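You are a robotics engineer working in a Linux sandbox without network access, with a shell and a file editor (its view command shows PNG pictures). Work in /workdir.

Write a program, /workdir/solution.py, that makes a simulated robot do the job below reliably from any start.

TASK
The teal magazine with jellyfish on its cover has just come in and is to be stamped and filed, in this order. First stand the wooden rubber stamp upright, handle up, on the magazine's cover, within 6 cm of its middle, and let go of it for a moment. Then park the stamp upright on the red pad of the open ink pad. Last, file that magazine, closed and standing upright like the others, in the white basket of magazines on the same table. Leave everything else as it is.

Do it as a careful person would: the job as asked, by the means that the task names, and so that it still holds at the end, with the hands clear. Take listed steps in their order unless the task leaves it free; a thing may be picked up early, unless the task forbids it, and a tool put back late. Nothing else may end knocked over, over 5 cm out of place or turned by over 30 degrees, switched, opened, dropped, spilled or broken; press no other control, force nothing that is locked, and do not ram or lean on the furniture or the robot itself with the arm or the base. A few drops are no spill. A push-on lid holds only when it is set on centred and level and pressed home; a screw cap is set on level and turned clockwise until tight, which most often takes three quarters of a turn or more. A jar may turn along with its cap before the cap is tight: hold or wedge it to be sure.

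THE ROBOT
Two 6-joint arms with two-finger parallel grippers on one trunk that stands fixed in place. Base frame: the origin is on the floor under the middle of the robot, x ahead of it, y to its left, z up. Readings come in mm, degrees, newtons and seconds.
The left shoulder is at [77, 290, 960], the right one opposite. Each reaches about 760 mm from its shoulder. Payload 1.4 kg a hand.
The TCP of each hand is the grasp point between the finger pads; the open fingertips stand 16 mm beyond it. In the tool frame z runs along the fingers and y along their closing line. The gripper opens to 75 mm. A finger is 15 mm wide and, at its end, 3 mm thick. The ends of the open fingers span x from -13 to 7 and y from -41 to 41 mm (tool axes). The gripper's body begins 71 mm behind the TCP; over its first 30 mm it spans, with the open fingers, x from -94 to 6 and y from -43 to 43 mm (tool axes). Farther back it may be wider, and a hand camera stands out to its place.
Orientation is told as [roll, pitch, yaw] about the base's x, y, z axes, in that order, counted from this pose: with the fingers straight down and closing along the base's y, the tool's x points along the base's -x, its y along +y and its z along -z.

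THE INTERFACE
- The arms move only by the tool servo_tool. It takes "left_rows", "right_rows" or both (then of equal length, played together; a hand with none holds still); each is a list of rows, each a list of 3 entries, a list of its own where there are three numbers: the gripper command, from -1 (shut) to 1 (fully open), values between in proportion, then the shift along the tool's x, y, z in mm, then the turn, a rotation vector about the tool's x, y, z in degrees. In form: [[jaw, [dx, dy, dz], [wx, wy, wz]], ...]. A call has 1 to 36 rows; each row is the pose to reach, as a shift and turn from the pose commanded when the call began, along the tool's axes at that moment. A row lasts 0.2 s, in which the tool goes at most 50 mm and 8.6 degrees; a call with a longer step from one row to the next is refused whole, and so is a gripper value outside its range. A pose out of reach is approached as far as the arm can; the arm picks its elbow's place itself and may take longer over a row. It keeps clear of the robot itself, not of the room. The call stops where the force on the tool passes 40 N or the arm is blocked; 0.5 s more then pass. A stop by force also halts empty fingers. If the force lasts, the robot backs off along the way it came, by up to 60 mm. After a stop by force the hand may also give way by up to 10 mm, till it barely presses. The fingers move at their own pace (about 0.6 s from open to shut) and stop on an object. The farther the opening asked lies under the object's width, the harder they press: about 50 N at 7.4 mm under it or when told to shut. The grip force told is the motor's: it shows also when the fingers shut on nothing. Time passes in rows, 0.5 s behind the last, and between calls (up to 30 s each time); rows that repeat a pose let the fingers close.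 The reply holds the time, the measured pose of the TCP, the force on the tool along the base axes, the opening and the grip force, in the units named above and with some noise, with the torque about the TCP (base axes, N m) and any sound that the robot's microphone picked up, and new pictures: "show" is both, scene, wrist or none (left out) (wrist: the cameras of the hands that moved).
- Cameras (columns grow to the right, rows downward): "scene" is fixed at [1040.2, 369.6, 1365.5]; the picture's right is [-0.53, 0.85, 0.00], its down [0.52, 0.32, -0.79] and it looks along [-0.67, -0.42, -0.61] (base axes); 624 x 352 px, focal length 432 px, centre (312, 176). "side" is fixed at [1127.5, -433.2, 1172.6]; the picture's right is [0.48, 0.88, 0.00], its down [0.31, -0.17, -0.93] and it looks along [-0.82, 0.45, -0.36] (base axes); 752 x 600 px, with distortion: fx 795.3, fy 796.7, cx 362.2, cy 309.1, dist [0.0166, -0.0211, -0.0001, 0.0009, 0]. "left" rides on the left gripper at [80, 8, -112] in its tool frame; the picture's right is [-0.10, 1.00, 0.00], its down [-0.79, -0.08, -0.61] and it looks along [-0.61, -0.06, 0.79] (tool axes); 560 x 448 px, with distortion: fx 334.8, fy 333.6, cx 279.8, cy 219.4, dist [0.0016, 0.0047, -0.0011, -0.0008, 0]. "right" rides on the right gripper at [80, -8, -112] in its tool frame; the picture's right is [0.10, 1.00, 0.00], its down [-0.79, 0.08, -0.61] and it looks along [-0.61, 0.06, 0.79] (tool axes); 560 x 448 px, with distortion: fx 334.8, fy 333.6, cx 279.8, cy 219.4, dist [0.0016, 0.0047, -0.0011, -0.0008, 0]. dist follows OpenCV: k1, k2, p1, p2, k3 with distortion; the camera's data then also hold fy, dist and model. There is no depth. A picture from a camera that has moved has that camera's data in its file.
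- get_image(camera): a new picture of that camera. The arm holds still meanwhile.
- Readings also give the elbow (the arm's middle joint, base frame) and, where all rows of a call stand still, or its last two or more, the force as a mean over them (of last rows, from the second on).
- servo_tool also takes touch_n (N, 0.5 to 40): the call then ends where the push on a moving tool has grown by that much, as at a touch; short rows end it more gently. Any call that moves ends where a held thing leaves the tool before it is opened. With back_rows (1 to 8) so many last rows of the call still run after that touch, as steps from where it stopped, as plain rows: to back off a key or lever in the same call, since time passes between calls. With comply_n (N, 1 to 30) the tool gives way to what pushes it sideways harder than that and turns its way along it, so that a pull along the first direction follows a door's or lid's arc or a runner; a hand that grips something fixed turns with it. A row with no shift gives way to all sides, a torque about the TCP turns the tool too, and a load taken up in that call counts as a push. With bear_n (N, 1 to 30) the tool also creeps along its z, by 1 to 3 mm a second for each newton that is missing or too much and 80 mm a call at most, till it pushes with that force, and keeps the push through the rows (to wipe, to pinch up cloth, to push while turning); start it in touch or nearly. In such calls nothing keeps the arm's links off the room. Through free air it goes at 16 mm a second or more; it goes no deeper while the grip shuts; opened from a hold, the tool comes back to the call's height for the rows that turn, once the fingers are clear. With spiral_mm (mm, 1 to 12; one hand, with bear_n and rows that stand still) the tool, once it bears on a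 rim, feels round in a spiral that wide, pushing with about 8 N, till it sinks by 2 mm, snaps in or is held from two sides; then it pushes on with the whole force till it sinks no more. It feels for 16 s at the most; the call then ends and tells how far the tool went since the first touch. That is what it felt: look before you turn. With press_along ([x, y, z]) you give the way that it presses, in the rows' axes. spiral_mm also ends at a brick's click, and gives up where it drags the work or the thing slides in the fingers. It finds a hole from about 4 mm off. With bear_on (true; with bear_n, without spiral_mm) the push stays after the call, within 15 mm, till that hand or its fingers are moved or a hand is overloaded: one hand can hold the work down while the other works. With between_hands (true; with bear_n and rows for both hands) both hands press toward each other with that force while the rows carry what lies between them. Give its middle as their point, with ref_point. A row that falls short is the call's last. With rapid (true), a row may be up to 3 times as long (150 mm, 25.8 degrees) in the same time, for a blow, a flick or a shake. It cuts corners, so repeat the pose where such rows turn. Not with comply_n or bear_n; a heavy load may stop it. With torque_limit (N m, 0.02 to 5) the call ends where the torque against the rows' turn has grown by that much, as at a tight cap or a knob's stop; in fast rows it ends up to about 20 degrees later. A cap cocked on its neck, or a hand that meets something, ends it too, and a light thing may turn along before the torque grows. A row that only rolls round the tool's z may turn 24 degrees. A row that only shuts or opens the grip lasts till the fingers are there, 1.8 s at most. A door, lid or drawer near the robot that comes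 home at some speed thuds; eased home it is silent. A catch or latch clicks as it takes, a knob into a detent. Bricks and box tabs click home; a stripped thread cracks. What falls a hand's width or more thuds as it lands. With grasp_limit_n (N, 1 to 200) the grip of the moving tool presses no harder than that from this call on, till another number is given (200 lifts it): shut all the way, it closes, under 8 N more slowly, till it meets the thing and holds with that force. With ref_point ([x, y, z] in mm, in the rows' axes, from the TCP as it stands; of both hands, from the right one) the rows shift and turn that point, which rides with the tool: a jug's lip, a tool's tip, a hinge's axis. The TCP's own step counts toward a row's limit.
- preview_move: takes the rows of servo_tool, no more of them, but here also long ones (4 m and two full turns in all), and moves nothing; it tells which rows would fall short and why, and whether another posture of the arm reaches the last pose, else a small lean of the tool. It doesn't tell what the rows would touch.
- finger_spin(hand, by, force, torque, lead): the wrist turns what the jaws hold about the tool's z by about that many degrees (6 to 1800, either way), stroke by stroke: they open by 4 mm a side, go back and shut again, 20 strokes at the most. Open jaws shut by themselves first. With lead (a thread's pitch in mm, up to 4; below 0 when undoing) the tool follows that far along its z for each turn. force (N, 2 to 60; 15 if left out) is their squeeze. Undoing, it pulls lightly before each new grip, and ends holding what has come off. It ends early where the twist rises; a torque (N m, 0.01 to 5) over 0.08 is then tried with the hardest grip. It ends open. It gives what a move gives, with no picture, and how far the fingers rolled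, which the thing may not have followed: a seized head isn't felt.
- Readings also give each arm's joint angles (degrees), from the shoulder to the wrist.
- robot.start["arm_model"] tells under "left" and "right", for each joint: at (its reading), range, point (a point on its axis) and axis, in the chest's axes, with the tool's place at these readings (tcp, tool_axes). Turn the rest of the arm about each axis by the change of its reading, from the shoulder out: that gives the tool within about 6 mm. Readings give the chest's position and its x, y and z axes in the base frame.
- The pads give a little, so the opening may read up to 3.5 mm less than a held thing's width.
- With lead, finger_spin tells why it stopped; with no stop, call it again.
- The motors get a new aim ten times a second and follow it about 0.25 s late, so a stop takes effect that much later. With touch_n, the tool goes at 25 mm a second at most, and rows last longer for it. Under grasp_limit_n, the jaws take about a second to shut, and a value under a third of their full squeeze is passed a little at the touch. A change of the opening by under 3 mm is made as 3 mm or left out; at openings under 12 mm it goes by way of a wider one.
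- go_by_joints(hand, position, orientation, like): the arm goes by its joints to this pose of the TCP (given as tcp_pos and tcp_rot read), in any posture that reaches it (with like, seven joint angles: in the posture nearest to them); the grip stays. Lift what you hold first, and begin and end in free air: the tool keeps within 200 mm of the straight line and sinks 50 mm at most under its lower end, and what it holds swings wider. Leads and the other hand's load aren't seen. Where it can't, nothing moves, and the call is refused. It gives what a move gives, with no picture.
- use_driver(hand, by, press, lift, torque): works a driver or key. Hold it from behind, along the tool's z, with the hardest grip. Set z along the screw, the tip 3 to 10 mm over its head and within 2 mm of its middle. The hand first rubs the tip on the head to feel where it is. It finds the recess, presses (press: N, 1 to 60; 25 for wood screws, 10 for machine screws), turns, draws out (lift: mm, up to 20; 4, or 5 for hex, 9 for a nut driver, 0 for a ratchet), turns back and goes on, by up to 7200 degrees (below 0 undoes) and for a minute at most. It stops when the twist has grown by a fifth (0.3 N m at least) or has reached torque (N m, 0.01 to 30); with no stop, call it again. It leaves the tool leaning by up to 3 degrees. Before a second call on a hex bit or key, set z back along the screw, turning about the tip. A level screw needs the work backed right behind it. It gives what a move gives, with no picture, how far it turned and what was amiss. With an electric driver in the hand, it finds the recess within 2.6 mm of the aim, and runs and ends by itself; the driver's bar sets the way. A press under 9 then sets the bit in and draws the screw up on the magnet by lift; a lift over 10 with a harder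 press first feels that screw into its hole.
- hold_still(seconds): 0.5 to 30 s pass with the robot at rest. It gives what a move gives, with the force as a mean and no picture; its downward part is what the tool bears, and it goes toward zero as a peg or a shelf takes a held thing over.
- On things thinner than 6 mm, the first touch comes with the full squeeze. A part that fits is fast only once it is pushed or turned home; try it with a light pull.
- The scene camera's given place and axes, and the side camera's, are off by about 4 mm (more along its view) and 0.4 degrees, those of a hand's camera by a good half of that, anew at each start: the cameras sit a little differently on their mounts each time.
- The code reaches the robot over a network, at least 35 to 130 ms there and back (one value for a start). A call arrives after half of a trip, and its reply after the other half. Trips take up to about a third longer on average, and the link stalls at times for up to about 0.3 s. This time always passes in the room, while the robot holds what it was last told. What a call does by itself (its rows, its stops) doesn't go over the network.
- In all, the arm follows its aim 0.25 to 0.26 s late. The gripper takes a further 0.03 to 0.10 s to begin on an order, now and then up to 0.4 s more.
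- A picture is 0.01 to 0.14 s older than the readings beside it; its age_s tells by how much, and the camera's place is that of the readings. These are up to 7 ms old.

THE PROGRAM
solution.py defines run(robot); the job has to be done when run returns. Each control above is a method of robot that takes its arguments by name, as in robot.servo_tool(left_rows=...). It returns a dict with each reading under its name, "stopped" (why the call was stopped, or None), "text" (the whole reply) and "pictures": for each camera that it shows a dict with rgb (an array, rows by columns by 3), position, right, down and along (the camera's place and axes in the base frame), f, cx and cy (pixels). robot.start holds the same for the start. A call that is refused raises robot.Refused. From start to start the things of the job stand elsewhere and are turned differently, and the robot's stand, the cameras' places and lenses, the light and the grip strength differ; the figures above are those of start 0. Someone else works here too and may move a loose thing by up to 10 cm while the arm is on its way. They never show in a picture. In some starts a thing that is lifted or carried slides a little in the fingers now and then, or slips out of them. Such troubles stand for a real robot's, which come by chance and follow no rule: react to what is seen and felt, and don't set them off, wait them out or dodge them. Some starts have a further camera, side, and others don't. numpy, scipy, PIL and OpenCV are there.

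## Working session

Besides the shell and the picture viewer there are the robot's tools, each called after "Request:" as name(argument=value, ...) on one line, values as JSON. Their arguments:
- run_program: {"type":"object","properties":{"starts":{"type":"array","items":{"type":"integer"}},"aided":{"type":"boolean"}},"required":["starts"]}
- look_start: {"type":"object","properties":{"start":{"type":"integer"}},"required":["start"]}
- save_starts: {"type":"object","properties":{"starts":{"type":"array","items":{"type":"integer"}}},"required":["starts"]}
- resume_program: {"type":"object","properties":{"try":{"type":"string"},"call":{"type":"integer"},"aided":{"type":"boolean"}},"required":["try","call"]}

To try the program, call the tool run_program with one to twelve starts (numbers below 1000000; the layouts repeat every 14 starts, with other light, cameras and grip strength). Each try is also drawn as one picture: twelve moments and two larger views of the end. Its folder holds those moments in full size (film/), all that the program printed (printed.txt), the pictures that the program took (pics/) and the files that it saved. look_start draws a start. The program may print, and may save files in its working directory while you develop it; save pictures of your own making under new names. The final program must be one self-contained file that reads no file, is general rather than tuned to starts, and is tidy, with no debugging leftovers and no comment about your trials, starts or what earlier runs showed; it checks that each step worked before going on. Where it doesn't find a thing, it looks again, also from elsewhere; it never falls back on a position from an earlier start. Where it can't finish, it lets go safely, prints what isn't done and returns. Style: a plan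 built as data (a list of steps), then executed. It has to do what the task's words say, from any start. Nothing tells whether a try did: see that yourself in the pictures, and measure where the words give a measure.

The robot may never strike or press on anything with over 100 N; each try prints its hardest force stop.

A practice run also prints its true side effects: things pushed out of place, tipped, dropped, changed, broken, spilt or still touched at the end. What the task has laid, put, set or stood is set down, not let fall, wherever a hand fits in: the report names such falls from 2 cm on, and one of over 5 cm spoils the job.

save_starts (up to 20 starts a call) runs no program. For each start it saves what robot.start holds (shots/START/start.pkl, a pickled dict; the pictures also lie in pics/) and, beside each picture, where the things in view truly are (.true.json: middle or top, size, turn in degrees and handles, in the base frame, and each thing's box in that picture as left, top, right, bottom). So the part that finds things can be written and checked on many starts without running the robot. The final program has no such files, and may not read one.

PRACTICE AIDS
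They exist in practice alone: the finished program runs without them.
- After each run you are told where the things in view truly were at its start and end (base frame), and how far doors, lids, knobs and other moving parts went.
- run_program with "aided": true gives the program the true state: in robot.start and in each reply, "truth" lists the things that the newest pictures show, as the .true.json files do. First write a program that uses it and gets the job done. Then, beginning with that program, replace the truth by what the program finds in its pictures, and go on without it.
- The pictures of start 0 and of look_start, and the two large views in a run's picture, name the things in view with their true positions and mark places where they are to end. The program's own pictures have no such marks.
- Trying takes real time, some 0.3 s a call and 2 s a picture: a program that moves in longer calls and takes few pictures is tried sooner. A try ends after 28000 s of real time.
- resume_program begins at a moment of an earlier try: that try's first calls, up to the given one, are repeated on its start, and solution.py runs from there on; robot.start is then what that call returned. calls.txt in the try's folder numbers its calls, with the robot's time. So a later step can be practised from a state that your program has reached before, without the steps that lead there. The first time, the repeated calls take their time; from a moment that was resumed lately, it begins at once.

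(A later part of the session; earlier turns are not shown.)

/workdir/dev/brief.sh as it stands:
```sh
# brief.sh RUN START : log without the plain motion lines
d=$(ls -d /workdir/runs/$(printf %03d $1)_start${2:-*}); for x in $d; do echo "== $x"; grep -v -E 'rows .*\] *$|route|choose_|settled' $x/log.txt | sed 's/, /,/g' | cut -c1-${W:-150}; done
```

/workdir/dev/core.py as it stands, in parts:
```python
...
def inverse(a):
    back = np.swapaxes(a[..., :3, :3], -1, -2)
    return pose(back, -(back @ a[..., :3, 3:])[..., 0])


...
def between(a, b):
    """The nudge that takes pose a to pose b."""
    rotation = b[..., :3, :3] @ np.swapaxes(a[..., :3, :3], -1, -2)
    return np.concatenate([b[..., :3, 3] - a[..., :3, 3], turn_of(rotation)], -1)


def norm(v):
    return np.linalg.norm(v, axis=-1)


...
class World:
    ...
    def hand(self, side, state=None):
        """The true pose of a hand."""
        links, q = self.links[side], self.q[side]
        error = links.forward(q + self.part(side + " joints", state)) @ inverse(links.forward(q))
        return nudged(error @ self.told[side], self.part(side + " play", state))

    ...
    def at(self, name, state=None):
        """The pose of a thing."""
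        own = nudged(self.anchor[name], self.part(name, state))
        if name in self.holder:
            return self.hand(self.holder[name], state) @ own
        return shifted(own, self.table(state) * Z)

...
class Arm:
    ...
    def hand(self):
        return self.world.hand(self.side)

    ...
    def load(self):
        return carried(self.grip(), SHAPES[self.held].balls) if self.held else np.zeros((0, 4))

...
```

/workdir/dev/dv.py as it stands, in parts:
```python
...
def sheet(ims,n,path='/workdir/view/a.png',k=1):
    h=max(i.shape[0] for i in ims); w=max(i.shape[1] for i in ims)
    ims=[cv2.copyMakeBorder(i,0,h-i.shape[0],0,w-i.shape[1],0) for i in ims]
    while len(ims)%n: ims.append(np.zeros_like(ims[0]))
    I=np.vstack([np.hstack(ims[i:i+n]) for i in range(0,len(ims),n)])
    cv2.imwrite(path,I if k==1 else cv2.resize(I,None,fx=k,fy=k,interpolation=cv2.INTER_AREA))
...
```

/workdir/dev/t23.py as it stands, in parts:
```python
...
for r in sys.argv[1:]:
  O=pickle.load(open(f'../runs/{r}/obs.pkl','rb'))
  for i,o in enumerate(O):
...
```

Request:
run_program(starts=[2,4,6,7,8,9], aided=true)

```text
start 2: the program ran to its end; ended at 231 s after 89 calls; force stops 0; side effects: none; picture: runs/007_start2/film.png
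truly, at the start (base frame, mm): rubber stamp middle [326.0, 31.0, 759.0], turned 108.0 degrees; magazine middle [560.0, -110.0, 819.0], turned 0.0 degrees; ink pad top [330.0, -419.0, 734.0], turned -83.0 degrees; front half of issue thirteen middle [482.0, 201.0, 857.0], turned to -0.0 degrees (shut 0.0, open 178.0); magazine middle [482.0, 204.0, 856.0], turned 0.0 degrees; front half of issue eleven middle [479.0, 224.0, 859.0], turned to -0.0 degrees (shut 0.0, open 178.0); front half of issue twelve middle [487.0, 213.0, 858.0], turned to -0.0 degrees (shut 0.0, open 178.0); magazine middle [479.0, 226.0, 858.0], turned 0.0 degrees; magazine middle [487.0, 215.0, 857.0], turned 0.0 degrees; front half of issue ten middle [483.0, 235.0, 860.0], turned to -0.0 degrees (shut 0.0, open 178.0); front half of issue eight middle [477.0, 245.0, 862.0], turned to -0.0 degrees (shut 0.0, open 178.0); magazine middle [483.0, 237.0, 859.0], turned 0.0 degrees; magazine middle [477.0, 248.0, 862.0], turned 0.0 degrees; front half of issue nine middle [482.0, 239.0, 855.0], turned to -0.0 degrees (shut 0.0, open 178.0); front half of issue six middle [476.0, 255.0, 865.0], turned to -0.0 degrees (shut 0.0, open 178.0); magazine middle [482.0, 242.0, 855.0], turned 0.0 degrees
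truly, at the end (base frame, mm): rubber stamp middle [327.0, -416.0, 773.0], turned 94.0 degrees; magazine middle [478.0, 196.0, 855.0], turned 0.0 degrees; ink pad top [330.0, -419.0, 734.0], turned -83.0 degrees; magazine middle [476.0, 258.0, 864.0], turned 0.0 degrees; front half of issue six middle [476.0, 256.0, 865.0], turned to -0.0 degrees (shut 0.0, open 178.0); magazine middle [491.0, 278.0, 863.0], turned 0.0 degrees; magazine middle [480.0, 268.0, 860.0], turned 0.0 degrees; front half of issue two middle [491.0, 275.0, 864.0], turned to -0.0 degrees (shut 0.0, open 178.0); front half of issue four middle [480.0, 265.0, 861.0], turned to -0.0 degrees (shut 0.0, open 178.0); magazine middle [481.0, 272.0, 856.0], turned 0.0 degrees; front half of issue three middle [481.0, 269.0, 856.0], turned to -0.0 degrees (shut 0.0, open 178.0); magazine middle [477.0, 248.0, 862.0], turned 0.0 degrees; front half of issue eight middle [477.0, 245.0, 862.0], turned to -0.0 degrees (shut 0.0, open 178.0); magazine middle [479.0, 262.0, 853.0], turned 0.0 degrees; front half of issue five middle [479.0, 259.0, 854.0], turned to -0.0 degrees (shut 0.0, open 178.0); magazine middle [481.0, 252.0, 857.0], turned 0.0 degrees
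truly, parts that move: front half of issue thirteen turns from 0 (shut) to 178 (open) degrees: -0 at the start, -0 to -0 on the way, -0 at the end; front half of issue eleven turns from 0 (shut) to 178 (open) degrees: -0 at the start, -0 to -0 on the way, -0 at the end; front half of issue twelve turns from 0 (shut) to 178 (open) degrees: -0 at the start, -0 to -0 on the way, -0 at the end; front half of issue ten turns from 0 (shut) to 178 (open) degrees: -0 at the start, -0 to -0 on the way, -0 at the end; front half of issue eight turns from 0 (shut) to 178 (open) degrees: -0 at the start, -0 to -0 on the way, -0 at the end; front half of issue nine turns from 0 (shut) to 178 (open) degrees: -0 at the start, -0 to -0 on the way, -0 at the end; front half of issue six turns from 0 (shut) to 178 (open) degrees: -0 at the start, -0 to -0 on the way, -0 at the end; front half of issue fourteen turns from 0 (shut) to 178 (open) degrees: -0 at the start, -0 to -0 on the way, -0 at the end

start 4: the program ran to its end; ended at 265 s after 93 calls; force stops 0; side effects: spare basket was pushed out of place; picture: runs/007_start4/film.png
truly, at the start (base frame, mm): rubber stamp middle [380.0, 82.0, 759.0], turned 40.0 degrees; magazine middle [560.0, -60.0, 819.0], turned 0.0 degrees; ink pad top [430.0, -393.0, 734.0], turned -67.0 degrees; front half of issue thirteen middle [482.0, 251.0, 857.0], turned to -0.0 degrees (shut 0.0, open 178.0); magazine middle [482.0, 254.0, 856.0], turned 0.0 degrees; front half of issue twelve middle [487.0, 263.0, 858.0], turned to -0.0 degrees (shut 0.0, open 178.0); front half of issue eleven middle [479.0, 274.0, 859.0], turned to -0.0 degrees (shut 0.0, open 178.0); magazine middle [487.0, 265.0, 857.0],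 turned 0.0 degrees; magazine middle [479.0, 276.0, 858.0], turned 0.0 degrees; front half of issue ten middle [483.0, 285.0, 860.0], turned to -0.0 degrees (shut 0.0, open 178.0); magazine middle [483.0, 287.0, 859.0], turned 0.0 degrees; front half of issue eight middle [477.0, 295.0, 862.0], turned to -0.0 degrees (shut 0.0, open 178.0); plastic basket middle [510.0, -60.0, 769.0], turned 0.0 degrees; magazine middle [477.0, 298.0, 862.0], turned 0.0 degrees; front half of issue nine middle [482.0, 289.0, 855.0], turned to -0.0 degrees (shut 0.0, open 178.0); front half of issue fourteen middle [560.0, -60.0, 822.0], turned to -0.0 degrees (shut 0.0, open 178.0)
truly, at the end (base frame, mm): rubber stamp middle [430.0, -398.0, 773.0], turned -68.0 degrees; magazine middle [477.0, 245.0, 855.0], turned 0.0 degrees; ink pad top [430.0, -393.0, 734.0], turned -67.0 degrees; magazine middle [481.0, 332.0, 858.0], turned 0.0 degrees; front half of issue one middle [481.0, 330.0, 858.0], turned to -0.0 degrees (shut 0.0, open 178.0); magazine middle [479.0, 308.0, 864.0], turned 0.0 degrees; front half of issue six middle [479.0, 306.0, 864.0], turned to -0.0 degrees (shut 0.0, open 178.0); magazine middle [480.0, 318.0, 860.0], turned 0.0 degrees; front half of issue four middle [480.0, 315.0, 861.0], turned to -0.0 degrees (shut 0.0, open 178.0); magazine middle [491.0, 328.0, 863.0], turned 0.0 degrees; front half of issue two middle [491.0, 326.0, 863.0], turned to -0.0 degrees (shut 0.0, open 178.0); magazine middle [481.0, 322.0, 856.0], turned 0.0 degrees; magazine middle [477.0, 298.0, 862.0], turned 0.0 degrees; front half of issue three middle [481.0, 320.0, 856.0], turned to -0.0 degrees (shut 0.0, open 178.0); front half of issue eight middle [477.0, 295.0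, 862.0], turned to -0.0 degrees (shut 0.0, open 178.0); magazine middle [479.0, 312.0, 853.0], turned 0.0 degrees
truly, parts that move: front half of issue thirteen turns from 0 (shut) to 178 (open) degrees: -0 at the start, -0 to -0 on the way, -0 at the end; front half of issue twelve turns from 0 (shut) to 178 (open) degrees: -0 at the start, -0 to -0 on the way, -0 at the end; front half of issue eleven turns from 0 (shut) to 178 (open) degrees: -0 at the start, -0 to -0 on the way, -0 at the end; front half of issue ten turns from 0 (shut) to 178 (open) degrees: -0 at the start, -0 to -0 on the way, -0 at the end; front half of issue eight turns from 0 (shut) to 178 (open) degrees: -0 at the start, -0 to -0 on the way, -0 at the end; front half of issue nine turns from 0 (shut) to 178 (open) degrees: -0 at the start, -0 to -0 on the way, -0 at the end; front half of issue fourteen turns from 0 (shut) to 178 (open) degrees: -0 at the start, -0 to -0 on the way, -0 at the end; front half of issue six turns from 0 (shut) to 178 (open) degrees: -0 at the start, -0 to -0 on the way, -0 at the end

start 6: the program ran to its end; ended at 228 s after 88 calls; force stops 0; side effects: none; picture: runs/007_start6/film.png
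truly, at the start (base frame, mm): rubber stamp middle [335.0, -40.0, 759.0], turned -83.0 degrees; magazine middle [560.0, -110.0, 819.0], turned 0.0 degrees; ink pad top [394.0, -468.0, 734.0], turned -54.0 degrees; front half of issue thirteen middle [482.0, 201.0, 857.0], turned to -0.0 degrees (shut 0.0, open 178.0); magazine middle [482.0, 204.0, 856.0], turned 0.0 degrees; front half of issue eleven middle [479.0, 224.0, 859.0], turned to -0.0 degrees (shut 0.0, open 178.0); front half of issue twelve middle [487.0, 213.0, 858.0], turned to -0.0 degrees (shut 0.0, open 178.0); magazine middle [479.0, 226.0, 858.0], turned 0.0 degrees; magazine middle [487.0, 215.0, 857.0], turned 0.0 degrees; front half of issue ten middle [483.0, 235.0, 860.0], turned to -0.0 degrees (shut 0.0, open 178.0); front half of issue eight middle [477.0, 245.0, 862.0], turned to -0.0 degrees (shut 0.0, open 178.0); magazine middle [483.0, 237.0, 859.0], turned 0.0 degrees; magazine middle [477.0, 248.0, 862.0], turned 0.0 degrees; front half of issue fourteen middle [560.0, -110.0, 822.0], turned to -0.0 degrees (shut 0.0, open 178.0); front half of issue nine middle [482.0, 239.0, 855.0], turned to -0.0 degrees (shut 0.0, open 178.0); magazine middle [482.0, 242.0, 855.0], turned 0.0 degrees
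truly, at the end (base frame, mm): rubber stamp middle [394.0, -471.0, 773.0], turned 128.0 degrees; magazine middle [473.0, 198.0, 856.0], turned 0.0 degrees; ink pad top [394.0, -468.0, 734.0], turned -54.0 degrees; magazine middle [476.0, 258.0, 864.0], turned 0.0 degrees; front half of issue six middle [476.0, 256.0, 865.0], turned to -0.0 degrees (shut 0.0, open 178.0); magazine middle [491.0, 278.0, 863.0], turned 0.0 degrees; magazine middle [480.0, 268.0, 860.0], turned 0.0 degrees; front half of issue two middle [491.0, 276.0, 864.0], turned to -0.0 degrees (shut 0.0, open 178.0); front half of issue four middle [480.0, 265.0, 861.0], turned to -0.0 degrees (shut 0.0, open 178.0); magazine middle [481.0, 272.0, 856.0], turned 0.0 degrees; front half of issue three middle [481.0, 269.0, 856.0], turned to -0.0 degrees (shut 0.0, open 178.0); magazine middle [477.0, 248.0, 862.0], turned 0.0 degrees; front half of issue eight middle [477.0, 245.0, 862.0], turned to -0.0 degrees (shut 0.0, open 178.0); magazine middle [479.0, 262.0, 853.0], turned 0.0 degrees; front half of issue five middle [479.0, 259.0, 854.0], turned to -0.0 degrees (shut 0.0, open 178.0); magazine middle [481.0, 252.0, 857.0], turned 0.0 degrees
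truly, parts that move: front half of issue thirteen turns from 0 (shut) to 178 (open) degrees: -0 at the start, -0 to -0 on the way, -0 at the end; front half of issue eleven turns from 0 (shut) to 178 (open) degrees: -0 at the start, -0 to -0 on the way, -0 at the end; front half of issue twelve turns from 0 (shut) to 178 (open) degrees: -0 at the start, -0 to -0 on the way, -0 at the end; front half of issue ten turns from 0 (shut) to 178 (open) degrees: -0 at the start, -0 to -0 on the way, -0 at the end; front half of issue eight turns from 0 (shut) to 178 (open) degrees: -0 at the start, -0 to -0 on the way, -0 at the end; front half of issue fourteen turns from 0 (shut) to 178 (open) degrees: -0 at the start, -0 to -0 on the way, -0 at the end; front half of issue nine turns from 0 (shut) to 178 (open) degrees: -0 at the start, -0 to -0 on the way, -0 at the end; front half of issue one turns from 0 (shut) to 178 (open) degrees: -0 at the start, -0 to -0 on the way, -0 at the end

start 7: the program ran to its end; ended at 464 s after 159 calls; force stops 0; side effects: none; picture: runs/007_start7/film.png
truly, at the start (base frame, mm): rubber stamp middle [431.0, 91.0, 759.0], turned 77.0 degrees; magazine middle [560.0, -60.0, 819.0], turned 0.0 degrees; ink pad top [524.0, -269.0, 734.0], turned 91.0 degrees; front half of issue thirteen middle [482.0, 251.0, 857.0], turned to -0.0 degrees (shut 0.0, open 178.0); magazine middle [482.0, 254.0, 856.0], turned 0.0 degrees; front half of issue twelve middle [487.0, 263.0, 858.0], turned to -0.0 degrees (shut 0.0, open 178.0); front half of issue eleven middle [479.0, 274.0, 859.0], turned to -0.0 degrees (shut 0.0, open 178.0); magazine middle [487.0, 265.0, 857.0], turned 0.0 degrees; magazine middle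 [479.0, 276.0, 858.0], turned 0.0 degrees; front half of issue ten middle [483.0, 285.0, 860.0], turned to -0.0 degrees (shut 0.0, open 178.0); front half of issue eight middle [477.0, 295.0, 862.0], turned to -0.0 degrees (shut 0.0, open 178.0); magazine middle [483.0, 287.0, 859.0], turned 0.0 degrees; magazine middle [477.0, 298.0, 862.0], turned 0.0 degrees; front half of issue nine middle [482.0, 289.0, 855.0], turned to -0.0 degrees (shut 0.0, open 178.0); magazine middle [482.0, 292.0, 855.0], turned 0.0 degrees; front half of issue six middle [476.0, 305.0, 865.0], turned to -0.0 degrees (shut 0.0, open 178.0)
truly, at the end (base frame, mm): rubber stamp middle [525.0, -271.0, 773.0], turned 93.0 degrees; magazine middle [480.0, 246.0, 855.0], turned 0.0 degrees; ink pad top [524.0, -269.0, 734.0], turned 91.0 degrees; magazine middle [481.0, 332.0, 858.0], turned 0.0 degrees; front half of issue one middle [481.0, 330.0, 858.0], turned to -0.0 degrees (shut 0.0, open 178.0); magazine middle [481.0, 322.0, 856.0], turned 0.0 degrees; front half of issue three middle [481.0, 319.0, 856.0], turned to -0.0 degrees (shut 0.0, open 178.0); magazine middle [480.0, 318.0, 860.0], turned 0.0 degrees; front half of issue four middle [480.0, 315.0, 861.0], turned to -0.0 degrees (shut 0.0, open 178.0); magazine middle [479.0, 312.0, 853.0], turned 0.0 degrees; magazine middle [491.0, 328.0, 863.0], turned 0.0 degrees; front half of issue five middle [479.0, 309.0, 854.0], turned to -0.0 degrees (shut 0.0, open 178.0); front half of issue two middle [491.0, 325.0, 864.0], turned to -0.0 degrees (shut 0.0, open 178.0); magazine middle [476.0, 308.0, 864.0], turned 0.0 degrees; front half of issue six middle [476.0, 306.0, 865.0], turned to -0.0 degrees (shut 0.0, open 178.0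); magazine middle [481.0, 302.0, 857.0], turned 0.0 degrees
truly, parts that move: front half of issue thirteen turns from 0 (shut) to 178 (open) degrees: -0 at the start, -0 to -0 on the way, -0 at the end; front half of issue twelve turns from 0 (shut) to 178 (open) degrees: -0 at the start, -0 to -0 on the way, -0 at the end; front half of issue eleven turns from 0 (shut) to 178 (open) degrees: -0 at the start, -0 to -0 on the way, -0 at the end; front half of issue ten turns from 0 (shut) to 178 (open) degrees: -0 at the start, -0 to -0 on the way, -0 at the end; front half of issue eight turns from 0 (shut) to 178 (open) degrees: -0 at the start, -0 to -0 on the way, -0 at the end; front half of issue nine turns from 0 (shut) to 178 (open) degrees: -0 at the start, -0 to -0 on the way, -0 at the end; front half of issue six turns from 0 (shut) to 178 (open) degrees: -0 at the start, -0 to -0 on the way, -0 at the end; front half of issue one turns from 0 (shut) to 178 (open) degrees: -0 at the start, -0 to -0 on the way, -0 at the end
Trying again to file the magazine in the white basket: the left arm can't reach there.
Trying again to file the magazine in the white basket: the magazine is not where it was.
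Trying again to file the magazine in the white basket: the magazine is not where it was.
Trying again to file the magazine in the white basket: the magazine is not where it was.
Not done: file the magazine in the white basket; take the hands clear.

start 8: the program ran to its end; ended at 244 s after 90 calls; force stops 0; side effects: none; picture: runs/007_start8/film.png
truly, at the start (base frame, mm): rubber stamp middle [377.0, 163.0, 759.0], turned -158.0 degrees; magazine middle [560.0, -10.0, 819.0], turned 0.0 degrees; ink pad top [410.0, -276.0, 734.0], turned -121.0 degrees; front half of issue thirteen middle [481.0, 301.0, 857.0], turned to -0.0 degrees (shut 0.0, open 178.0); magazine middle [481.0, 304.0, 856.0], turned 0.0 degrees; front half of issue twelve middle [487.0, 313.0, 858.0], turned to -0.0 degrees (shut 0.0, open 178.0); front half of issue eleven middle [479.0, 324.0, 859.0], turned to -0.0 degrees (shut 0.0, open 178.0); magazine middle [487.0, 315.0, 857.0], turned 0.0 degrees; magazine middle [479.0, 326.0, 858.0], turned 0.0 degrees; front half of issue ten middle [483.0, 335.0, 860.0], turned to -0.0 degrees (shut 0.0, open 178.0); front half of issue eight middle [477.0, 345.0, 862.0], turned to -0.0 degrees (shut 0.0, open 178.0); magazine middle [483.0, 337.0, 859.0], turned 0.0 degrees; magazine middle [477.0, 348.0, 862.0], turned 0.0 degrees; front half of issue nine middle [482.0, 339.0, 855.0], turned to -0.0 degrees (shut 0.0, open 178.0); magazine middle [482.0, 342.0, 855.0], turned 0.0 degrees; front half of issue six middle [476.0, 356.0, 865.0], turned to -0.0 degrees (shut 0.0, open 178.0)
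truly, at the end (base frame, mm): rubber stamp middle [409.0, -277.0, 773.0], turned -121.0 degrees; magazine middle [480.0, 296.0, 855.0], turned 0.0 degrees; ink pad top [410.0, -276.0, 734.0], turned -121.0 degrees; front half of issue six middle [476.0, 356.0, 865.0], turned to -0.0 degrees (shut 0.0, open 178.0); magazine middle [476.0, 358.0, 864.0], turned 0.0 degrees; magazine middle [477.0, 348.0, 862.0], turned 0.0 degrees; front half of issue eight middle [477.0, 345.0, 862.0], turned to -0.0 degrees (shut 0.0, open 178.0); front half of issue four middle [480.0, 365.0, 861.0], turned to -0.0 degrees (shut 0.0, open 178.0); magazine middle [480.0, 368.0, 860.0], turned 0.0 degrees; front half of issue two middle [490.0, 376.0, 864.0], turned to -0.0 degrees (shut 0.0, open 178.0); magazine middle [490.0, 378.0, 863.0], turned 0.0 degrees; front half of issue three middle [481.0, 370.0, 856.0], turned to -0.0 degrees (shut 0.0, open 178.0); magazine middle [481.0, 372.0, 856.0], turned 0.0 degrees; front half of issue seven middle [481.0, 350.0, 857.0], turned to -0.0 degrees (shut 0.0, open 178.0); magazine middle [481.0, 352.0, 857.0], turned 0.0 degrees; front half of issue five middle [479.0, 359.0, 854.0], turned to -0.0 degrees (shut 0.0, open 178.0)
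truly, parts that move: front half of issue thirteen turns from 0 (shut) to 178 (open) degrees: -0 at the start, -0 to -0 on the way, -0 at the end; front half of issue twelve turns from 0 (shut) to 178 (open) degrees: -0 at the start, -0 to -0 on the way, -0 at the end; front half of issue eleven turns from 0 (shut) to 178 (open) degrees: -0 at the start, -0 to -0 on the way, -0 at the end; front half of issue ten turns from 0 (shut) to 178 (open) degrees: -0 at the start, -0 to -0 on the way, -0 at the end; front half of issue eight turns from 0 (shut) to 178 (open) degrees: -0 at the start, -0 to -0 on the way, -0 at the end; front half of issue nine turns from 0 (shut) to 178 (open) degrees: -0 at the start, -0 to -0 on the way, -0 at the end; front half of issue six turns from 0 (shut) to 178 (open) degrees: -0 at the start, -0 to -0 on the way, -0 at the end; front half of issue four turns from 0 (shut) to 178 (open) degrees: -0 at the start, -0 to -0 on the way, -0 at the end

start 9: the program ran to its end; ended at 238 s after 89 calls; force stops 0; side effects: none; picture: runs/007_start9/film.png
truly, at the start (base frame, mm): rubber stamp middle [378.0, 136.0, 759.0], turned -23.0 degrees; magazine middle [560.0, -10.0, 819.0], turned 0.0 degrees; ink pad top [439.0, -313.0, 734.0], turned 81.0 degrees; front half of issue thirteen middle [482.0, 301.0, 857.0], turned to -0.0 degrees (shut 0.0, open 178.0); magazine middle [482.0, 304.0, 856.0], turned 0.0 degrees; front half of issue twelve middle [487.0, 313.0, 858.0], turned to -0.0 degrees (shut 0.0, open 178.0); front half of issue eleven middle [479.0, 324.0, 859.0], turned to -0.0 degrees (shut 0.0, open 178.0); magazine middle [487.0, 315.0, 857.0], turned 0.0 degrees; magazine middle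 [479.0, 326.0, 858.0], turned 0.0 degrees; front half of issue ten middle [483.0, 335.0, 860.0], turned to -0.0 degrees (shut 0.0, open 178.0); magazine middle [483.0, 337.0, 859.0], turned 0.0 degrees; front half of issue eight middle [477.0, 345.0, 862.0], turned to -0.0 degrees (shut 0.0, open 178.0); magazine middle [477.0, 348.0, 862.0], turned 0.0 degrees; front half of issue nine middle [482.0, 339.0, 855.0], turned to -0.0 degrees (shut 0.0, open 178.0); magazine middle [482.0, 342.0, 855.0], turned 0.0 degrees; front half of issue six middle [476.0, 355.0, 865.0], turned to -0.0 degrees (shut 0.0, open 178.0)
truly, at the end (base frame, mm): rubber stamp middle [439.0, -314.0, 773.0], turned -102.0 degrees; magazine middle [481.0, 297.0, 856.0], turned 0.0 degrees; ink pad top [439.0, -313.0, 734.0], turned 81.0 degrees; magazine middle [476.0, 358.0, 864.0], turned 0.0 degrees; front half of issue six middle [476.0, 356.0, 865.0], turned to -0.0 degrees (shut 0.0, open 178.0); magazine middle [477.0, 348.0, 862.0], turned 0.0 degrees; front half of issue eight middle [477.0, 345.0, 862.0], turned to -0.0 degrees (shut 0.0, open 178.0); front half of issue four middle [480.0, 365.0, 861.0], turned to -0.0 degrees (shut 0.0, open 178.0); magazine middle [480.0, 368.0, 860.0], turned 0.0 degrees; magazine middle [481.0, 382.0, 858.0], turned 0.0 degrees; front half of issue two middle [491.0, 375.0, 864.0], turned to -0.0 degrees (shut 0.0, open 178.0); magazine middle [491.0, 378.0, 863.0], turned 0.0 degrees; front half of issue three middle [481.0, 369.0, 856.0], turned to -0.0 degrees (shut 0.0, open 178.0); magazine middle [481.0, 372.0, 856.0], turned 0.0 degrees; magazine middle [481.0, 352.0, 857.0], turned 0.0 degrees; front half of issue seven middle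 [481.0, 349.0, 857.0], turned to -0.0 degrees (shut 0.0, open 178.0)
truly, parts that move: front half of issue thirteen turns from 0 (shut) to 178 (open) degrees: -0 at the start, -0 to -0 on the way, -0 at the end; front half of issue twelve turns from 0 (shut) to 178 (open) degrees: -0 at the start, -0 to -0 on the way, -0 at the end; front half of issue eleven turns from 0 (shut) to 178 (open) degrees: -0 at the start, -0 to -0 on the way, -0 at the end; front half of issue ten turns from 0 (shut) to 178 (open) degrees: -0 at the start, -0 to -0 on the way, -0 at the end; front half of issue eight turns from 0 (shut) to 178 (open) degrees: -0 at the start, -0 to -0 on the way, -0 at the end; front half of issue nine turns from 0 (shut) to 178 (open) degrees: -0 at the start, -0 to -0 on the way, -0 at the end; front half of issue six turns from 0 (shut) to 178 (open) degrees: -0 at the start, -0 to -0 on the way, -0 at the end; front half of issue four turns from 0 (shut) to 178 (open) degrees: -0 at the start, -0 to -0 on the way, -0 at the end
```

```bash
cd /workdir/dev; grep -c -E 'TROUBLE' ../runs/007_*/log.txt; sed -n '/take_magazine/,$p' ../runs/007_start4/log.txt | sed 's/, /,/g' | cut -c1-140
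```

```text
../runs/007_start2/log.txt:0
../runs/007_start4/log.txt:0
../runs/007_start6/log.txt:0
../runs/007_start7/log.txt:4
../runs/007_start8/log.txt:0
../runs/007_start9/log.txt:0
[ 51 141.6] take_magazine
[ 51 141.6]   route right room 32 0s
[ 52 145.7]   r 13 rows [317.2,-388.5,1092.3] w 74.7 g 0.0 F [0.4,0.1,-2.1] 
[ 52 145.7]   route left room 26 0s
[ 53 151.1]   l 23 rows [406.3,285.3,1007.5] w 75.0 g 0.1 F [-1.8,-0.1,1.3] 
[ 54 151.1] OBS19 left bas-42/0.05 tra+20/0.90 pad+22/0.95[-10,-6,2] sta+27/0.93[-10,-4,2]
[ 54 151.1] locate basket
[ 54 151.1]   route left room 24 0s
[ 55 158.4]   l 23 rows [314.5,395.6,1081.4] w 75.0 g 0.1 F [-0.2,-0.4,0.3] 
[ 55 158.4]   route right room 157 0s
[ 56 163.8]   r 23 rows [407.3,-31.5,1014.6] w 74.7 g 0.0 F [-1.2,-1.0,0.4] 
[ 57 163.8] OBS20 right mag+83/0.89[-5,-5,1] bas+51/0.82 tra-8/1.00
[ 57 163.8]   route left room 14 1s
[ 58 170.9]   l 18 rows [408.6,203.9,1064.8] w 75.0 g 0.1 F [0.9,0.7,1.9] 
[ 59 175.1]   l 18 rows [418.7,139.4,955.7] w 75.0 g 0.1 F [4.3,-0.5,0.9] 
[ 60 175.1] OBS21 left mag+189/0.91[-5,-5,1] tra+42/0.64 pad+31/0.97[-10,-6,1] sta+107/0.83[-10,-4,2]
[ 60 175.1] choose_edge_grip
[ 60 175.1]    -> ([-62.5,107.5,0.0],[9.5,0.0,-3.1],[-3.1,0.0,-9.5]) ([-62.5,107.5,0.0],[10.0,0.0,0.0],[0.0,0.0,-10.0]) 18.0 1s
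[ 60 175.1]   route left room 13 2s
[ 61 184.4]   l 23 rows [354.9,158.5,974.2] w 75.0 g 0.1 F [2.6,-0.6,1.1] 
[ 62 189.6]   l 23 rows [424.5,44.2,813.3] w 75.0 g 0.0 F [-1.3,0.8,3.5] 
[ 63 191.2]   l 4 rows [424.4,43.4,813.5] w 56.0 g 0.0 F [-1.1,1.4,1.6] 
[ 64 191.2] OBS22 scene mag+189/0.90[-5,-5,1] bas+49/0.86 tra+30/1.00 pad+58/0.97[-10,-6,1] sta+95/0.84[-10,-4,2]
[ 65 194.0]   l 8 rows [451.3,45.1,816.5] w 56.0 g 0.0 F [-1.3,0.4,2.2] 
[ 66 195.5]   l 5 rows [449.7,43.9,812.0] w 56.0 g 0.0 F [-1.0,1.3,1.2] 
[ 66 195.5]   settled [-0.4,-0.6,-0.9,0.1,0.2,-0.1]
[ 67 195.5] OBS23 scene mag+186/0.91[-5,-5,1] bas+49/0.88 tra+30/1.00 pad+58/1.00[-10,-5,1] sta+95/0.78[-10,-4,2]
[ 68 199.2]   l 12 rows [495.6,43.6,812.8] w 56.0 g 0.1 F [-2.6,0.4,3.0] 
[ 68 199.2]   settled [0.5,-0.3,0.8,-0.2,0.1,0.1]
[ 69 201.5]   l 9 rows [494.8,44.7,824.0] w 31.2 g 0.5 F [2.3,-3.0,-4.5] 
[ 70 204.7]   l 13 rows [502.5,44.2,867.0] w 13.7 g 0.2 F [-2.1,1.6,-2.6] 
[ 71 206.5]   l 5 rows [504.6,44.6,868.7] w 4.6 g 53.9 F [0.8,-0.9,0.0] 
[ 72 209.7]   l 13 rows [498.3,49.1,901.6] w 4.6 g 53.9 F [-0.3,-1.3,-4.4] 
[ 73 209.7] OBS24 scene mag+174/0.87[-4,-4,2] bas+49/0.86 tra+22/1.00 pad+58/0.97[-10,-6,2] sta+95/0.83[-10,-4,2]
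[ 73 209.7] file_magazine
[ 73 209.7]   route left room -29 2s
[ 74 217.4]   l 22 rows [525.1,76.9,975.6] w 4.6 g 54.1 F [1.7,-2.2,-2.2] 
[ 75 222.4]   l 22 rows [404.2,249.8,1080.4] w 4.6 g 54.4 F [0.8,-0.8,-3.9] 
[ 75 222.4]   route right room 132 0s
[ 76 225.3]   r 11 rows [395.4,-160.5,973.1] w 74.7 g 0.0 F [3.1,0.2,0.8] 
[ 77 225.3] OBS25 right mag+173/0.90 bas+16/0.81 tra+56/0.96
[ 78 225.3] OBS26 scene mag+148/0.70[-2,-3,0] bas+44/0.86 tra+101/0.82 pad+58/1.00[-10,-6,2] sta+95/0.85[-11,-5,2]
[ 79 230.6]   l 7 rows [410.4,249.6,1089.2] w 4.6 g 54.2 F [-1.5,1.0,-2.2] 
[ 79 230.6]   settled [-0.8,1.5,-1.6,-0.2,0.4,-0.0]
[ 80 230.6] OBS27 right mag+174/0.91 bas+12/0.92 tra+56/0.98
[ 81 230.6] OBS28 scene mag-115/0.42 bas+45/0.82 tra+101/0.85 pad+58/0.98[-10,-6,2] sta+95/0.88[-11,-5,2]
[ 82 237.9]   l 20 rows [413.6,237.9,1013.7] w 4.6 g 54.2 F [-0.4,0.9,0.9] 
[ 83 239.8]   l 7 rows [408.7,240.6,1010.3] w 4.6 g 54.3 F [1.1,-2.2,0.0] 
[ 83 239.8]   settled [0.3,0.8,1.0,0.1,-0.5,0.1]
[ 84 239.8] OBS29 right mag+127/0.97 bas+12/0.92 tra+56/0.98
[ 85 239.8] OBS30 scene mag+39/0.95[-1,-3,2] bas+46/0.83 tra+101/0.84 pad+58/0.98[-10,-6,2] sta+95/0.87[-11,-5,2]
[ 86 245.6]   l 14 rows [411.6,233.6,964.6] w 4.6 g 54.0 F [-0.5,0.0,2.5] 
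[ 86 245.6]   settled [1.5,-2.1,1.5,-0.0,0.0,-0.2]
[ 87 247.5]   l 6 rows [412.8,233.4,972.4] w 21.7 g 0.5 F [-0.1,0.4,-0.6] 
[ 88 251.1]   l 15 rows [364.8,233.3,1008.0] w 21.7 g 0.1 F [3.2,-0.1,-0.3] 
[ 89 252.7]   l 5 rows [365.5,233.5,1043.2] w 21.7 g 0.1 F [0.3,0.1,-3.1] 
[ 90 252.7] OBS31 right mag+120/0.97 bas+12/0.92 tra+56/0.98
[ 91 252.7] OBS32 scene mag+182/0.67[0,-4,2] bas+48/0.85 tra+101/0.80 pad+58/0.98[-10,-6,2] sta+95/0.82[-11,-5,2]
[ 91 252.7] clear_hands
[ 91 252.7]   route left room 35 0s
[ 92 258.9]   l 20 rows [313.5,394.5,1088.8] w 21.7 g 0.2 F [-1.9,-1.4,-3.8] 
[ 92 258.9]   route right room 157 0s
[ 93 265.1]   r 28 rows [319.8,-390.0,1094.3] w 74.7 g 0.0 F [2.1,-1.0,0.7] 
```

View /workdir/runs/007_start4/film.png

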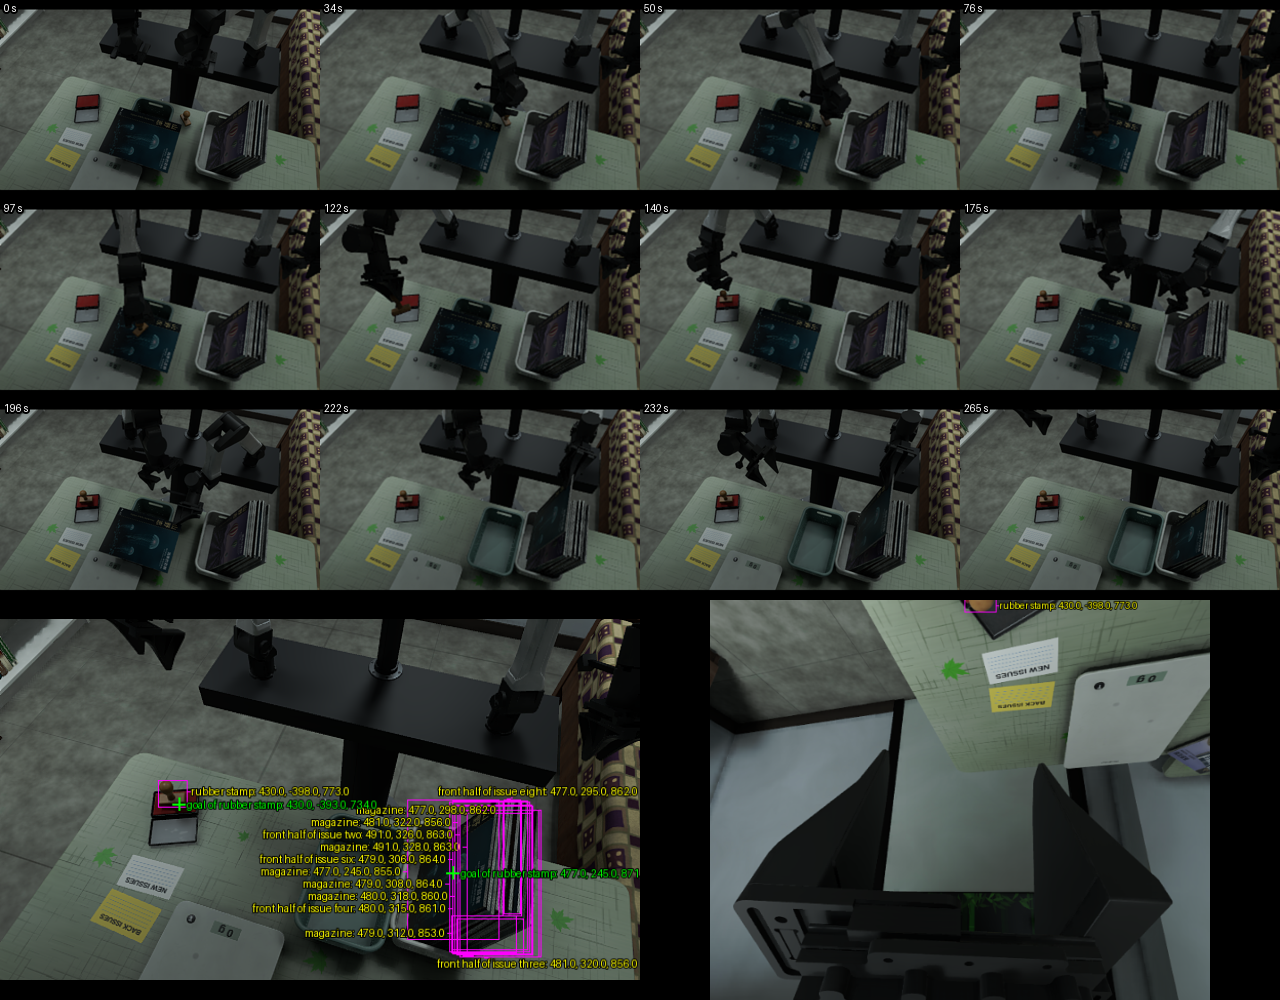

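```bash
cd /workdir/dev; sed -n '/take_magazine/,$p' ../runs/007_start7/log.txt | sed 's/, /,/g' | cut -c1-140 | sed -n '18,62p'; python3 - <<'E'
import sys
from dv import *
ims=[]
for r,a in (('007_start4',19),('007_start4',20),('007_start4',28),('007_start4',30)):
    I=cv2.imread(f'/workdir/runs/{r}/obs{a:02d}.jpg')
    if I.shape[1]>560: I=cv2.resize(I,(560,316))
    ims.append(I[:370].copy())
sheet(ims,2)
E
```

```text
[ 61 165.0]   l 4 rows [452.4,46.5,819.9] w 56.1 g 0.2 F [-1.7,-0.3,1.7] 
[ 61 165.0]   settled [1.1,0.9,0.0,-0.2,-0.0,-0.1]
[ 62 165.0] OBS22 scene mag+185/0.82[-1,0,-1] bas+47/0.83 tra+31/1.00 pad+57/1.00[-3,-1,-1] sta+78/0.69[-3,-1,0]
[ 63 168.8]   l 12 rows [495.9,45.3,820.0] w 56.1 g 0.0 F [-2.7,1.0,2.1] 
[ 63 168.8]   settled [-0.5,0.2,0.6,-0.3,0.1,0.1]
[ 64 171.2]   l 9 rows [497.6,44.6,833.3] w 31.2 g 0.3 F [1.1,-1.2,-4.5] 
[ 65 174.2]   l 12 rows [502.7,45.4,873.0] w 15.0 g 0.1 F [-0.1,-0.9,-4.3] 
[ 66 176.1]   l 5 rows [503.4,45.7,874.5] w 4.5 g 52.0 F [0.6,-0.9,0.6] 
[ 67 179.3]   l 13 rows [497.5,50.6,905.0] w 4.5 g 51.5 F [0.0,0.2,-5.1] 
[ 68 179.3] OBS23 scene mag+172/0.92[0,0,0] bas+37/0.76 tra+22/1.00 pad+57/1.00[-3,-1,-1] sta+78/0.68[-3,-1,0]
[ 68 179.3] file_magazine
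[ 68 179.3]   route left room 12 1s
[ 69 187.3]   l 28 rows [429.9,115.4,1138.0] w 4.5 g 51.7 F [2.5,-2.7,-1.0] 
[ 70 193.5]   l 28 rows [403.7,255.5,1084.2] w 4.5 g 52.1 F [1.7,-0.6,0.4] 
[ 70 193.5]   route right room 47 0s
[ 71 199.9]   r 28 rows [404.2,-104.7,880.4] w 75.0 g 0.1 F [0.0,-1.4,2.3] 
[ 72 199.9] OBS24 right mag+169/0.99 tra+42/0.95
[ 73 199.9] OBS25 scene mag+170/0.80[-1,0,-2] bas+46/0.83 tra+93/0.97 pad+57/1.00[-2,-2,-1] sta+78/0.78[-2,-2,0]
[ 74 204.2]   l 7 rows [411.0,248.7,1088.7] w 4.5 g 51.6 F [-1.4,1.5,-3.0] 
[ 75 205.8]   l 5 rows [410.0,249.7,1094.4] w 4.5 g 52.3 F [0.9,-0.1,-4.5] 
[ 75 205.8]   settled [-1.0,0.7,1.4,0.3,0.1,0.1]
[ 76 205.8] OBS26 right mag+171/0.94[1,2,1] tra+42/0.93
[ 77 205.8] OBS27 scene mag+171/0.77[0,0,-1] bas+48/0.83 tra+93/0.97 pad+57/1.00[-2,-2,-1] sta+78/0.74[-2,-2,0]
[ 78 213.0]   l 21 rows [416.7,238.1,1016.6] w 4.5 g 52.2 F [-0.7,0.6,0.5] 
[ 79 214.9]   l 6 rows [409.6,241.7,1014.9] w 4.5 g 52.3 F [1.3,-1.0,-1.3] 
[ 79 214.9]   settled [-0.3,1.0,1.9,0.1,-0.5,-0.1]
[ 80 214.9] OBS28 right mag+122/1.00 tra+42/0.93
[ 81 214.9] OBS29 scene mag+157/0.75[-1,-1,-1] bas+47/0.85 tra+93/1.00 pad+57/1.00[-2,-2,-1] sta+78/0.77[-2,-2,0]
[ 82 220.4]   l 13 rows [413.1,235.0,967.5] w 4.5 g 51.4 F [-1.4,1.1,1.3] 
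[ 82 220.4]   settled [2.6,-1.3,0.6,-0.0,0.3,0.0]
[ 83 222.4]   l 6 rows [414.2,234.9,976.7] w 21.6 g 0.1 F [0.5,1.5,0.8] 
[ 83 222.4] TROUBLE the left arm can't reach there
[ 83 222.4] PRINT Trying again to file the magazine in the white basket: the left arm can't reach there.
[ 83 222.4] recover
[ 84 226.5]   l 17 rows [413.0,235.5,1042.5] w 21.6 g 0.0 F [0.3,-0.7,-2.2] 
[ 85 228.4]   l 4 rows [413.2,234.8,1043.0] w 75.0 g 0.1 F [0.0,0.6,-2.9] 
[ 86 229.8]   r 4 rows [403.6,-104.2,880.1] w 75.0 g 0.0 F [0.1,-1.0,1.3] 
[ 86 229.8] take_magazine
[ 86 229.8]   route right room 50 0s
[ 87 236.1]   r 28 rows [310.1,-390.2,1091.6] w 75.0 g 0.0 F [0.3,0.2,-1.2] 
[ 87 236.1]   route left room 38 0s
[ 88 240.8]   l 18 rows [417.8,120.5,1045.6] w 75.0 g 0.0 F [-2.4,0.4,-2.2] 
[ 89 245.1]   l 18 rows [425.0,194.0,985.1] w 75.0 g 0.0 F [-4.9,1.1,-2.3] 
[ 90 245.1] OBS30 left mag+154/0.94 bas+39/0.79
[ 90 245.1]   route left room 30 1s
```

View /workdir/view/a.png

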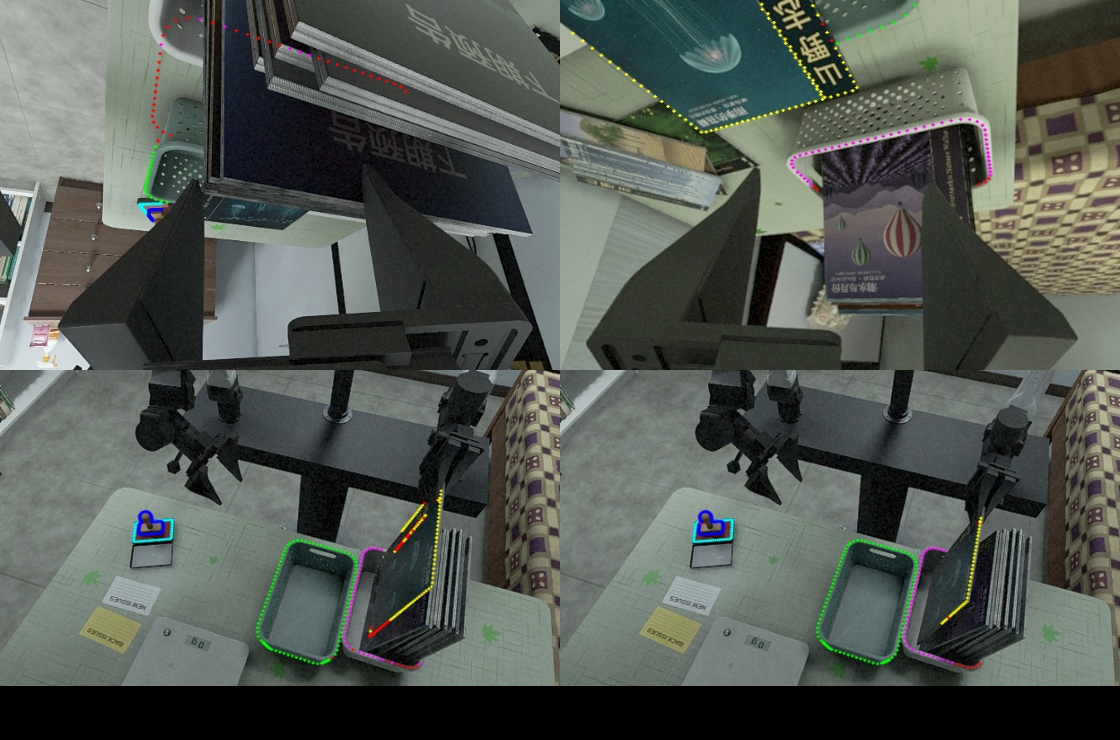

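```bash
cd /workdir/dev; export OPENBLAS_NUM_THREADS=1; cat > trace.py <<'E'
# trace.py RUN START : jumps in the estimates between observations
import pickle,sys,glob
from core import *
np.set_printoptions(precision=0,suppress=True,linewidth=150)
for d in sorted(glob.glob(f'/workdir/runs/{int(sys.argv[1]):03d}_start{sys.argv[2] if len(sys.argv)>2 else "*"}')):
  O=pickle.load(open(d+'/obs.pkl','rb')); last={}; out=[]
  for i,o in enumerate(O):
    w=pickle.loads(o['world'])
    for n in w.anchor:
        held=n in w.holder; p=inverse(w.hand(w.holder[n]))@w.at(n) if held else w.at(n)
        if n in last and last[n][0]==held:
            b=between(last[n][1],p)
            if norm(b[:3])>(6 if held else 12) or norm(b[3:])>(5 if held else 8): out.append(f"obs{i-1}{O[i-1]['camera'][0]} {n}{'(held)' if held else ''} {b}")
        last[n]=(held,p)
  print(d[-14:],'; '.join(out).replace('.','').replace('  ',' ').replace('  ',' '))
E
python3 trace.py 7; python3 trace.py 6;  sh brief.sh 7 4 | head -30
```

```text
uns/007_start2 obs23s tray [ 3 11 -0 -0 -0 -13]; obs24r tray [-0 -8 -0 -0 0 11]
uns/007_start4 obs5r basket [ 12 -126 -0 -0 0 2]; obs20r basket [-12 128 0 0 -0 -2]; obs25r tray [ 6 124 -1 -0 0 0]
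uns/007_start6 obs1r stamp [ 4 1 -1 -0 -0 -22]
uns/007_start7 obs16r stamp(held) [24 -0 -6 0 19 1]; obs37l magazine [-29 75 -33 -74 -1 -0]; obs39l magazine [ 29 -14 0 0 -0 -1]; obs46l magazine [-29 14 0 -0 0 1]
uns/007_start8 obs1r stamp [ 0 -1 1 -0 0 8]
uns/007_start9 
uns/006_start1 obs1r stamp [ 2 -1 -0 0 0 -11]; obs25s magazine(held) [ 5 -2 -2 1 1 -0]
uns/006_start5 obs24r magazine(held) [ 15 -3 -25 0 12 -0]; obs26r magazine(held) [ 5 1 -19 -1 8 0]
== /workdir/runs/007_start4
[  0   0.0] survey
[  0   0.0] OBS0 scene mag+189/0.94[2,-9,1] bas+49/0.86 tra+31/1.00 pad+65/1.00[2,-11,1] sta+81/0.89[1,-10,1]
[  0   0.0] OBS1 right mag+74/0.73[0,-6,1] bas+18/0.72 tra+46/0.85 pad+65/1.00[0,-7,1] sta+94/0.80[0,-7,1]
[  0   0.0] OBS2 left mag+76/0.76[1,-6,0] bas+22/0.91 tra+46/0.70 pad-5/1.00 sta+83/0.89[1,-6,0]
[  0   0.0] locate pad
[  3  13.5] OBS3 right mag+18/0.94[-2,-5,0] tra+12/0.75 pad+65/0.94[-5,-6,0]
[  3  13.5] locate stamp
[  6  23.2] OBS4 right mag+50/0.94[-3,-6,0] bas+24/0.79 tra+28/0.82 sta+80/0.99[-3,-4,1]
[  6  23.2] take_stamp magazine
[  6  23.2]    -> right ([0.0,0.0,0.0],[0.6,3.4,-9.4],[-9.8,1.7,0.0]) 4s
[  9  36.0] OBS5 right mag+21/0.86[-4,-5,0] bas+26/0.58 tra-11/0.73 sta+40/0.88[-4,-3,1]
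[ 11  40.5] OBS6 right mag+13/0.85[-4,-6,0] bas-22/0.23 tra-11/0.73 sta+38/0.89[-4,-3,1]
[ 13  44.9] OBS7 right mag-4/0.25 bas-15/0.20 tra-9/1.00 sta+36/0.86[-4,-3,0]
[ 16  52.7] OBS8 right mag-9/0.89 bas-13/0.23 tra-10/1.00 sta+46/0.85[-4,-4,-1]tilt2/1
[ 16  52.7] set_stamp magazine
[ 19  68.2] OBS9 right mag+98/0.97[-4,-5,1] bas-5/0.00 tra-1/1.00 sta+89/0.70[-6,-4,-2]tilt1/3
[ 21  72.0] OBS10 right mag+94/0.98[-4,-5,1] bas-5/0.00 sta+89/0.69[-4,-4,0]tilt0/1
[ 26  83.4] OBS11 right mag+111/0.95[-3,-5,1] bas-7/0.14 tra-1/1.00 sta+93/0.78[-5,-5,1]
[ 26  83.4] take_stamp pad
[ 26  83.4]    -> right ([0.0,0.0,0.0],[3.0,1.7,-9.4],[-5.0,8.7,0.0]) 3s
[ 29  91.6] OBS12 right mag+119/0.97[-3,-5,1] bas-5/1.00 tra-4/1.00 sta+96/0.79[-5,-5,1]
[ 33  98.5] OBS13 right mag+118/0.97[-3,-5,1] bas-5/0.60 tra-3/0.67 sta+99/0.80[-5,-5,1]
[ 35 102.0] OBS14 right mag+94/0.96[-3,-5,1] bas-1/0.00 tra-1/0.00 sta+101/0.75[-5,-4,1]
[ 41 113.9] OBS15 right mag+103/0.98[-3,-5,1] bas-7/0.29 tra-3/0.67 sta+83/0.64[-6,-4,-1]tilt3/0
[ 41 113.9] set_stamp pad
[ 44 128.0] OBS16 right mag-5/1.00 pad+32/1.00[-10,-6,2] sta+86/0.93[-9,-3,1]tilt2/3
[ 46 131.4] OBS17 right pad+40/1.00[-10,-6,2] sta+85/0.88[-9,-4,2]tilt1/2
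[ 51 141.6] OBS18 right mag-5/1.00 pad+51/1.00[-10,-6,2] sta+98/0.82[-10,-4,2]
[ 51 141.6] take_magazine
```

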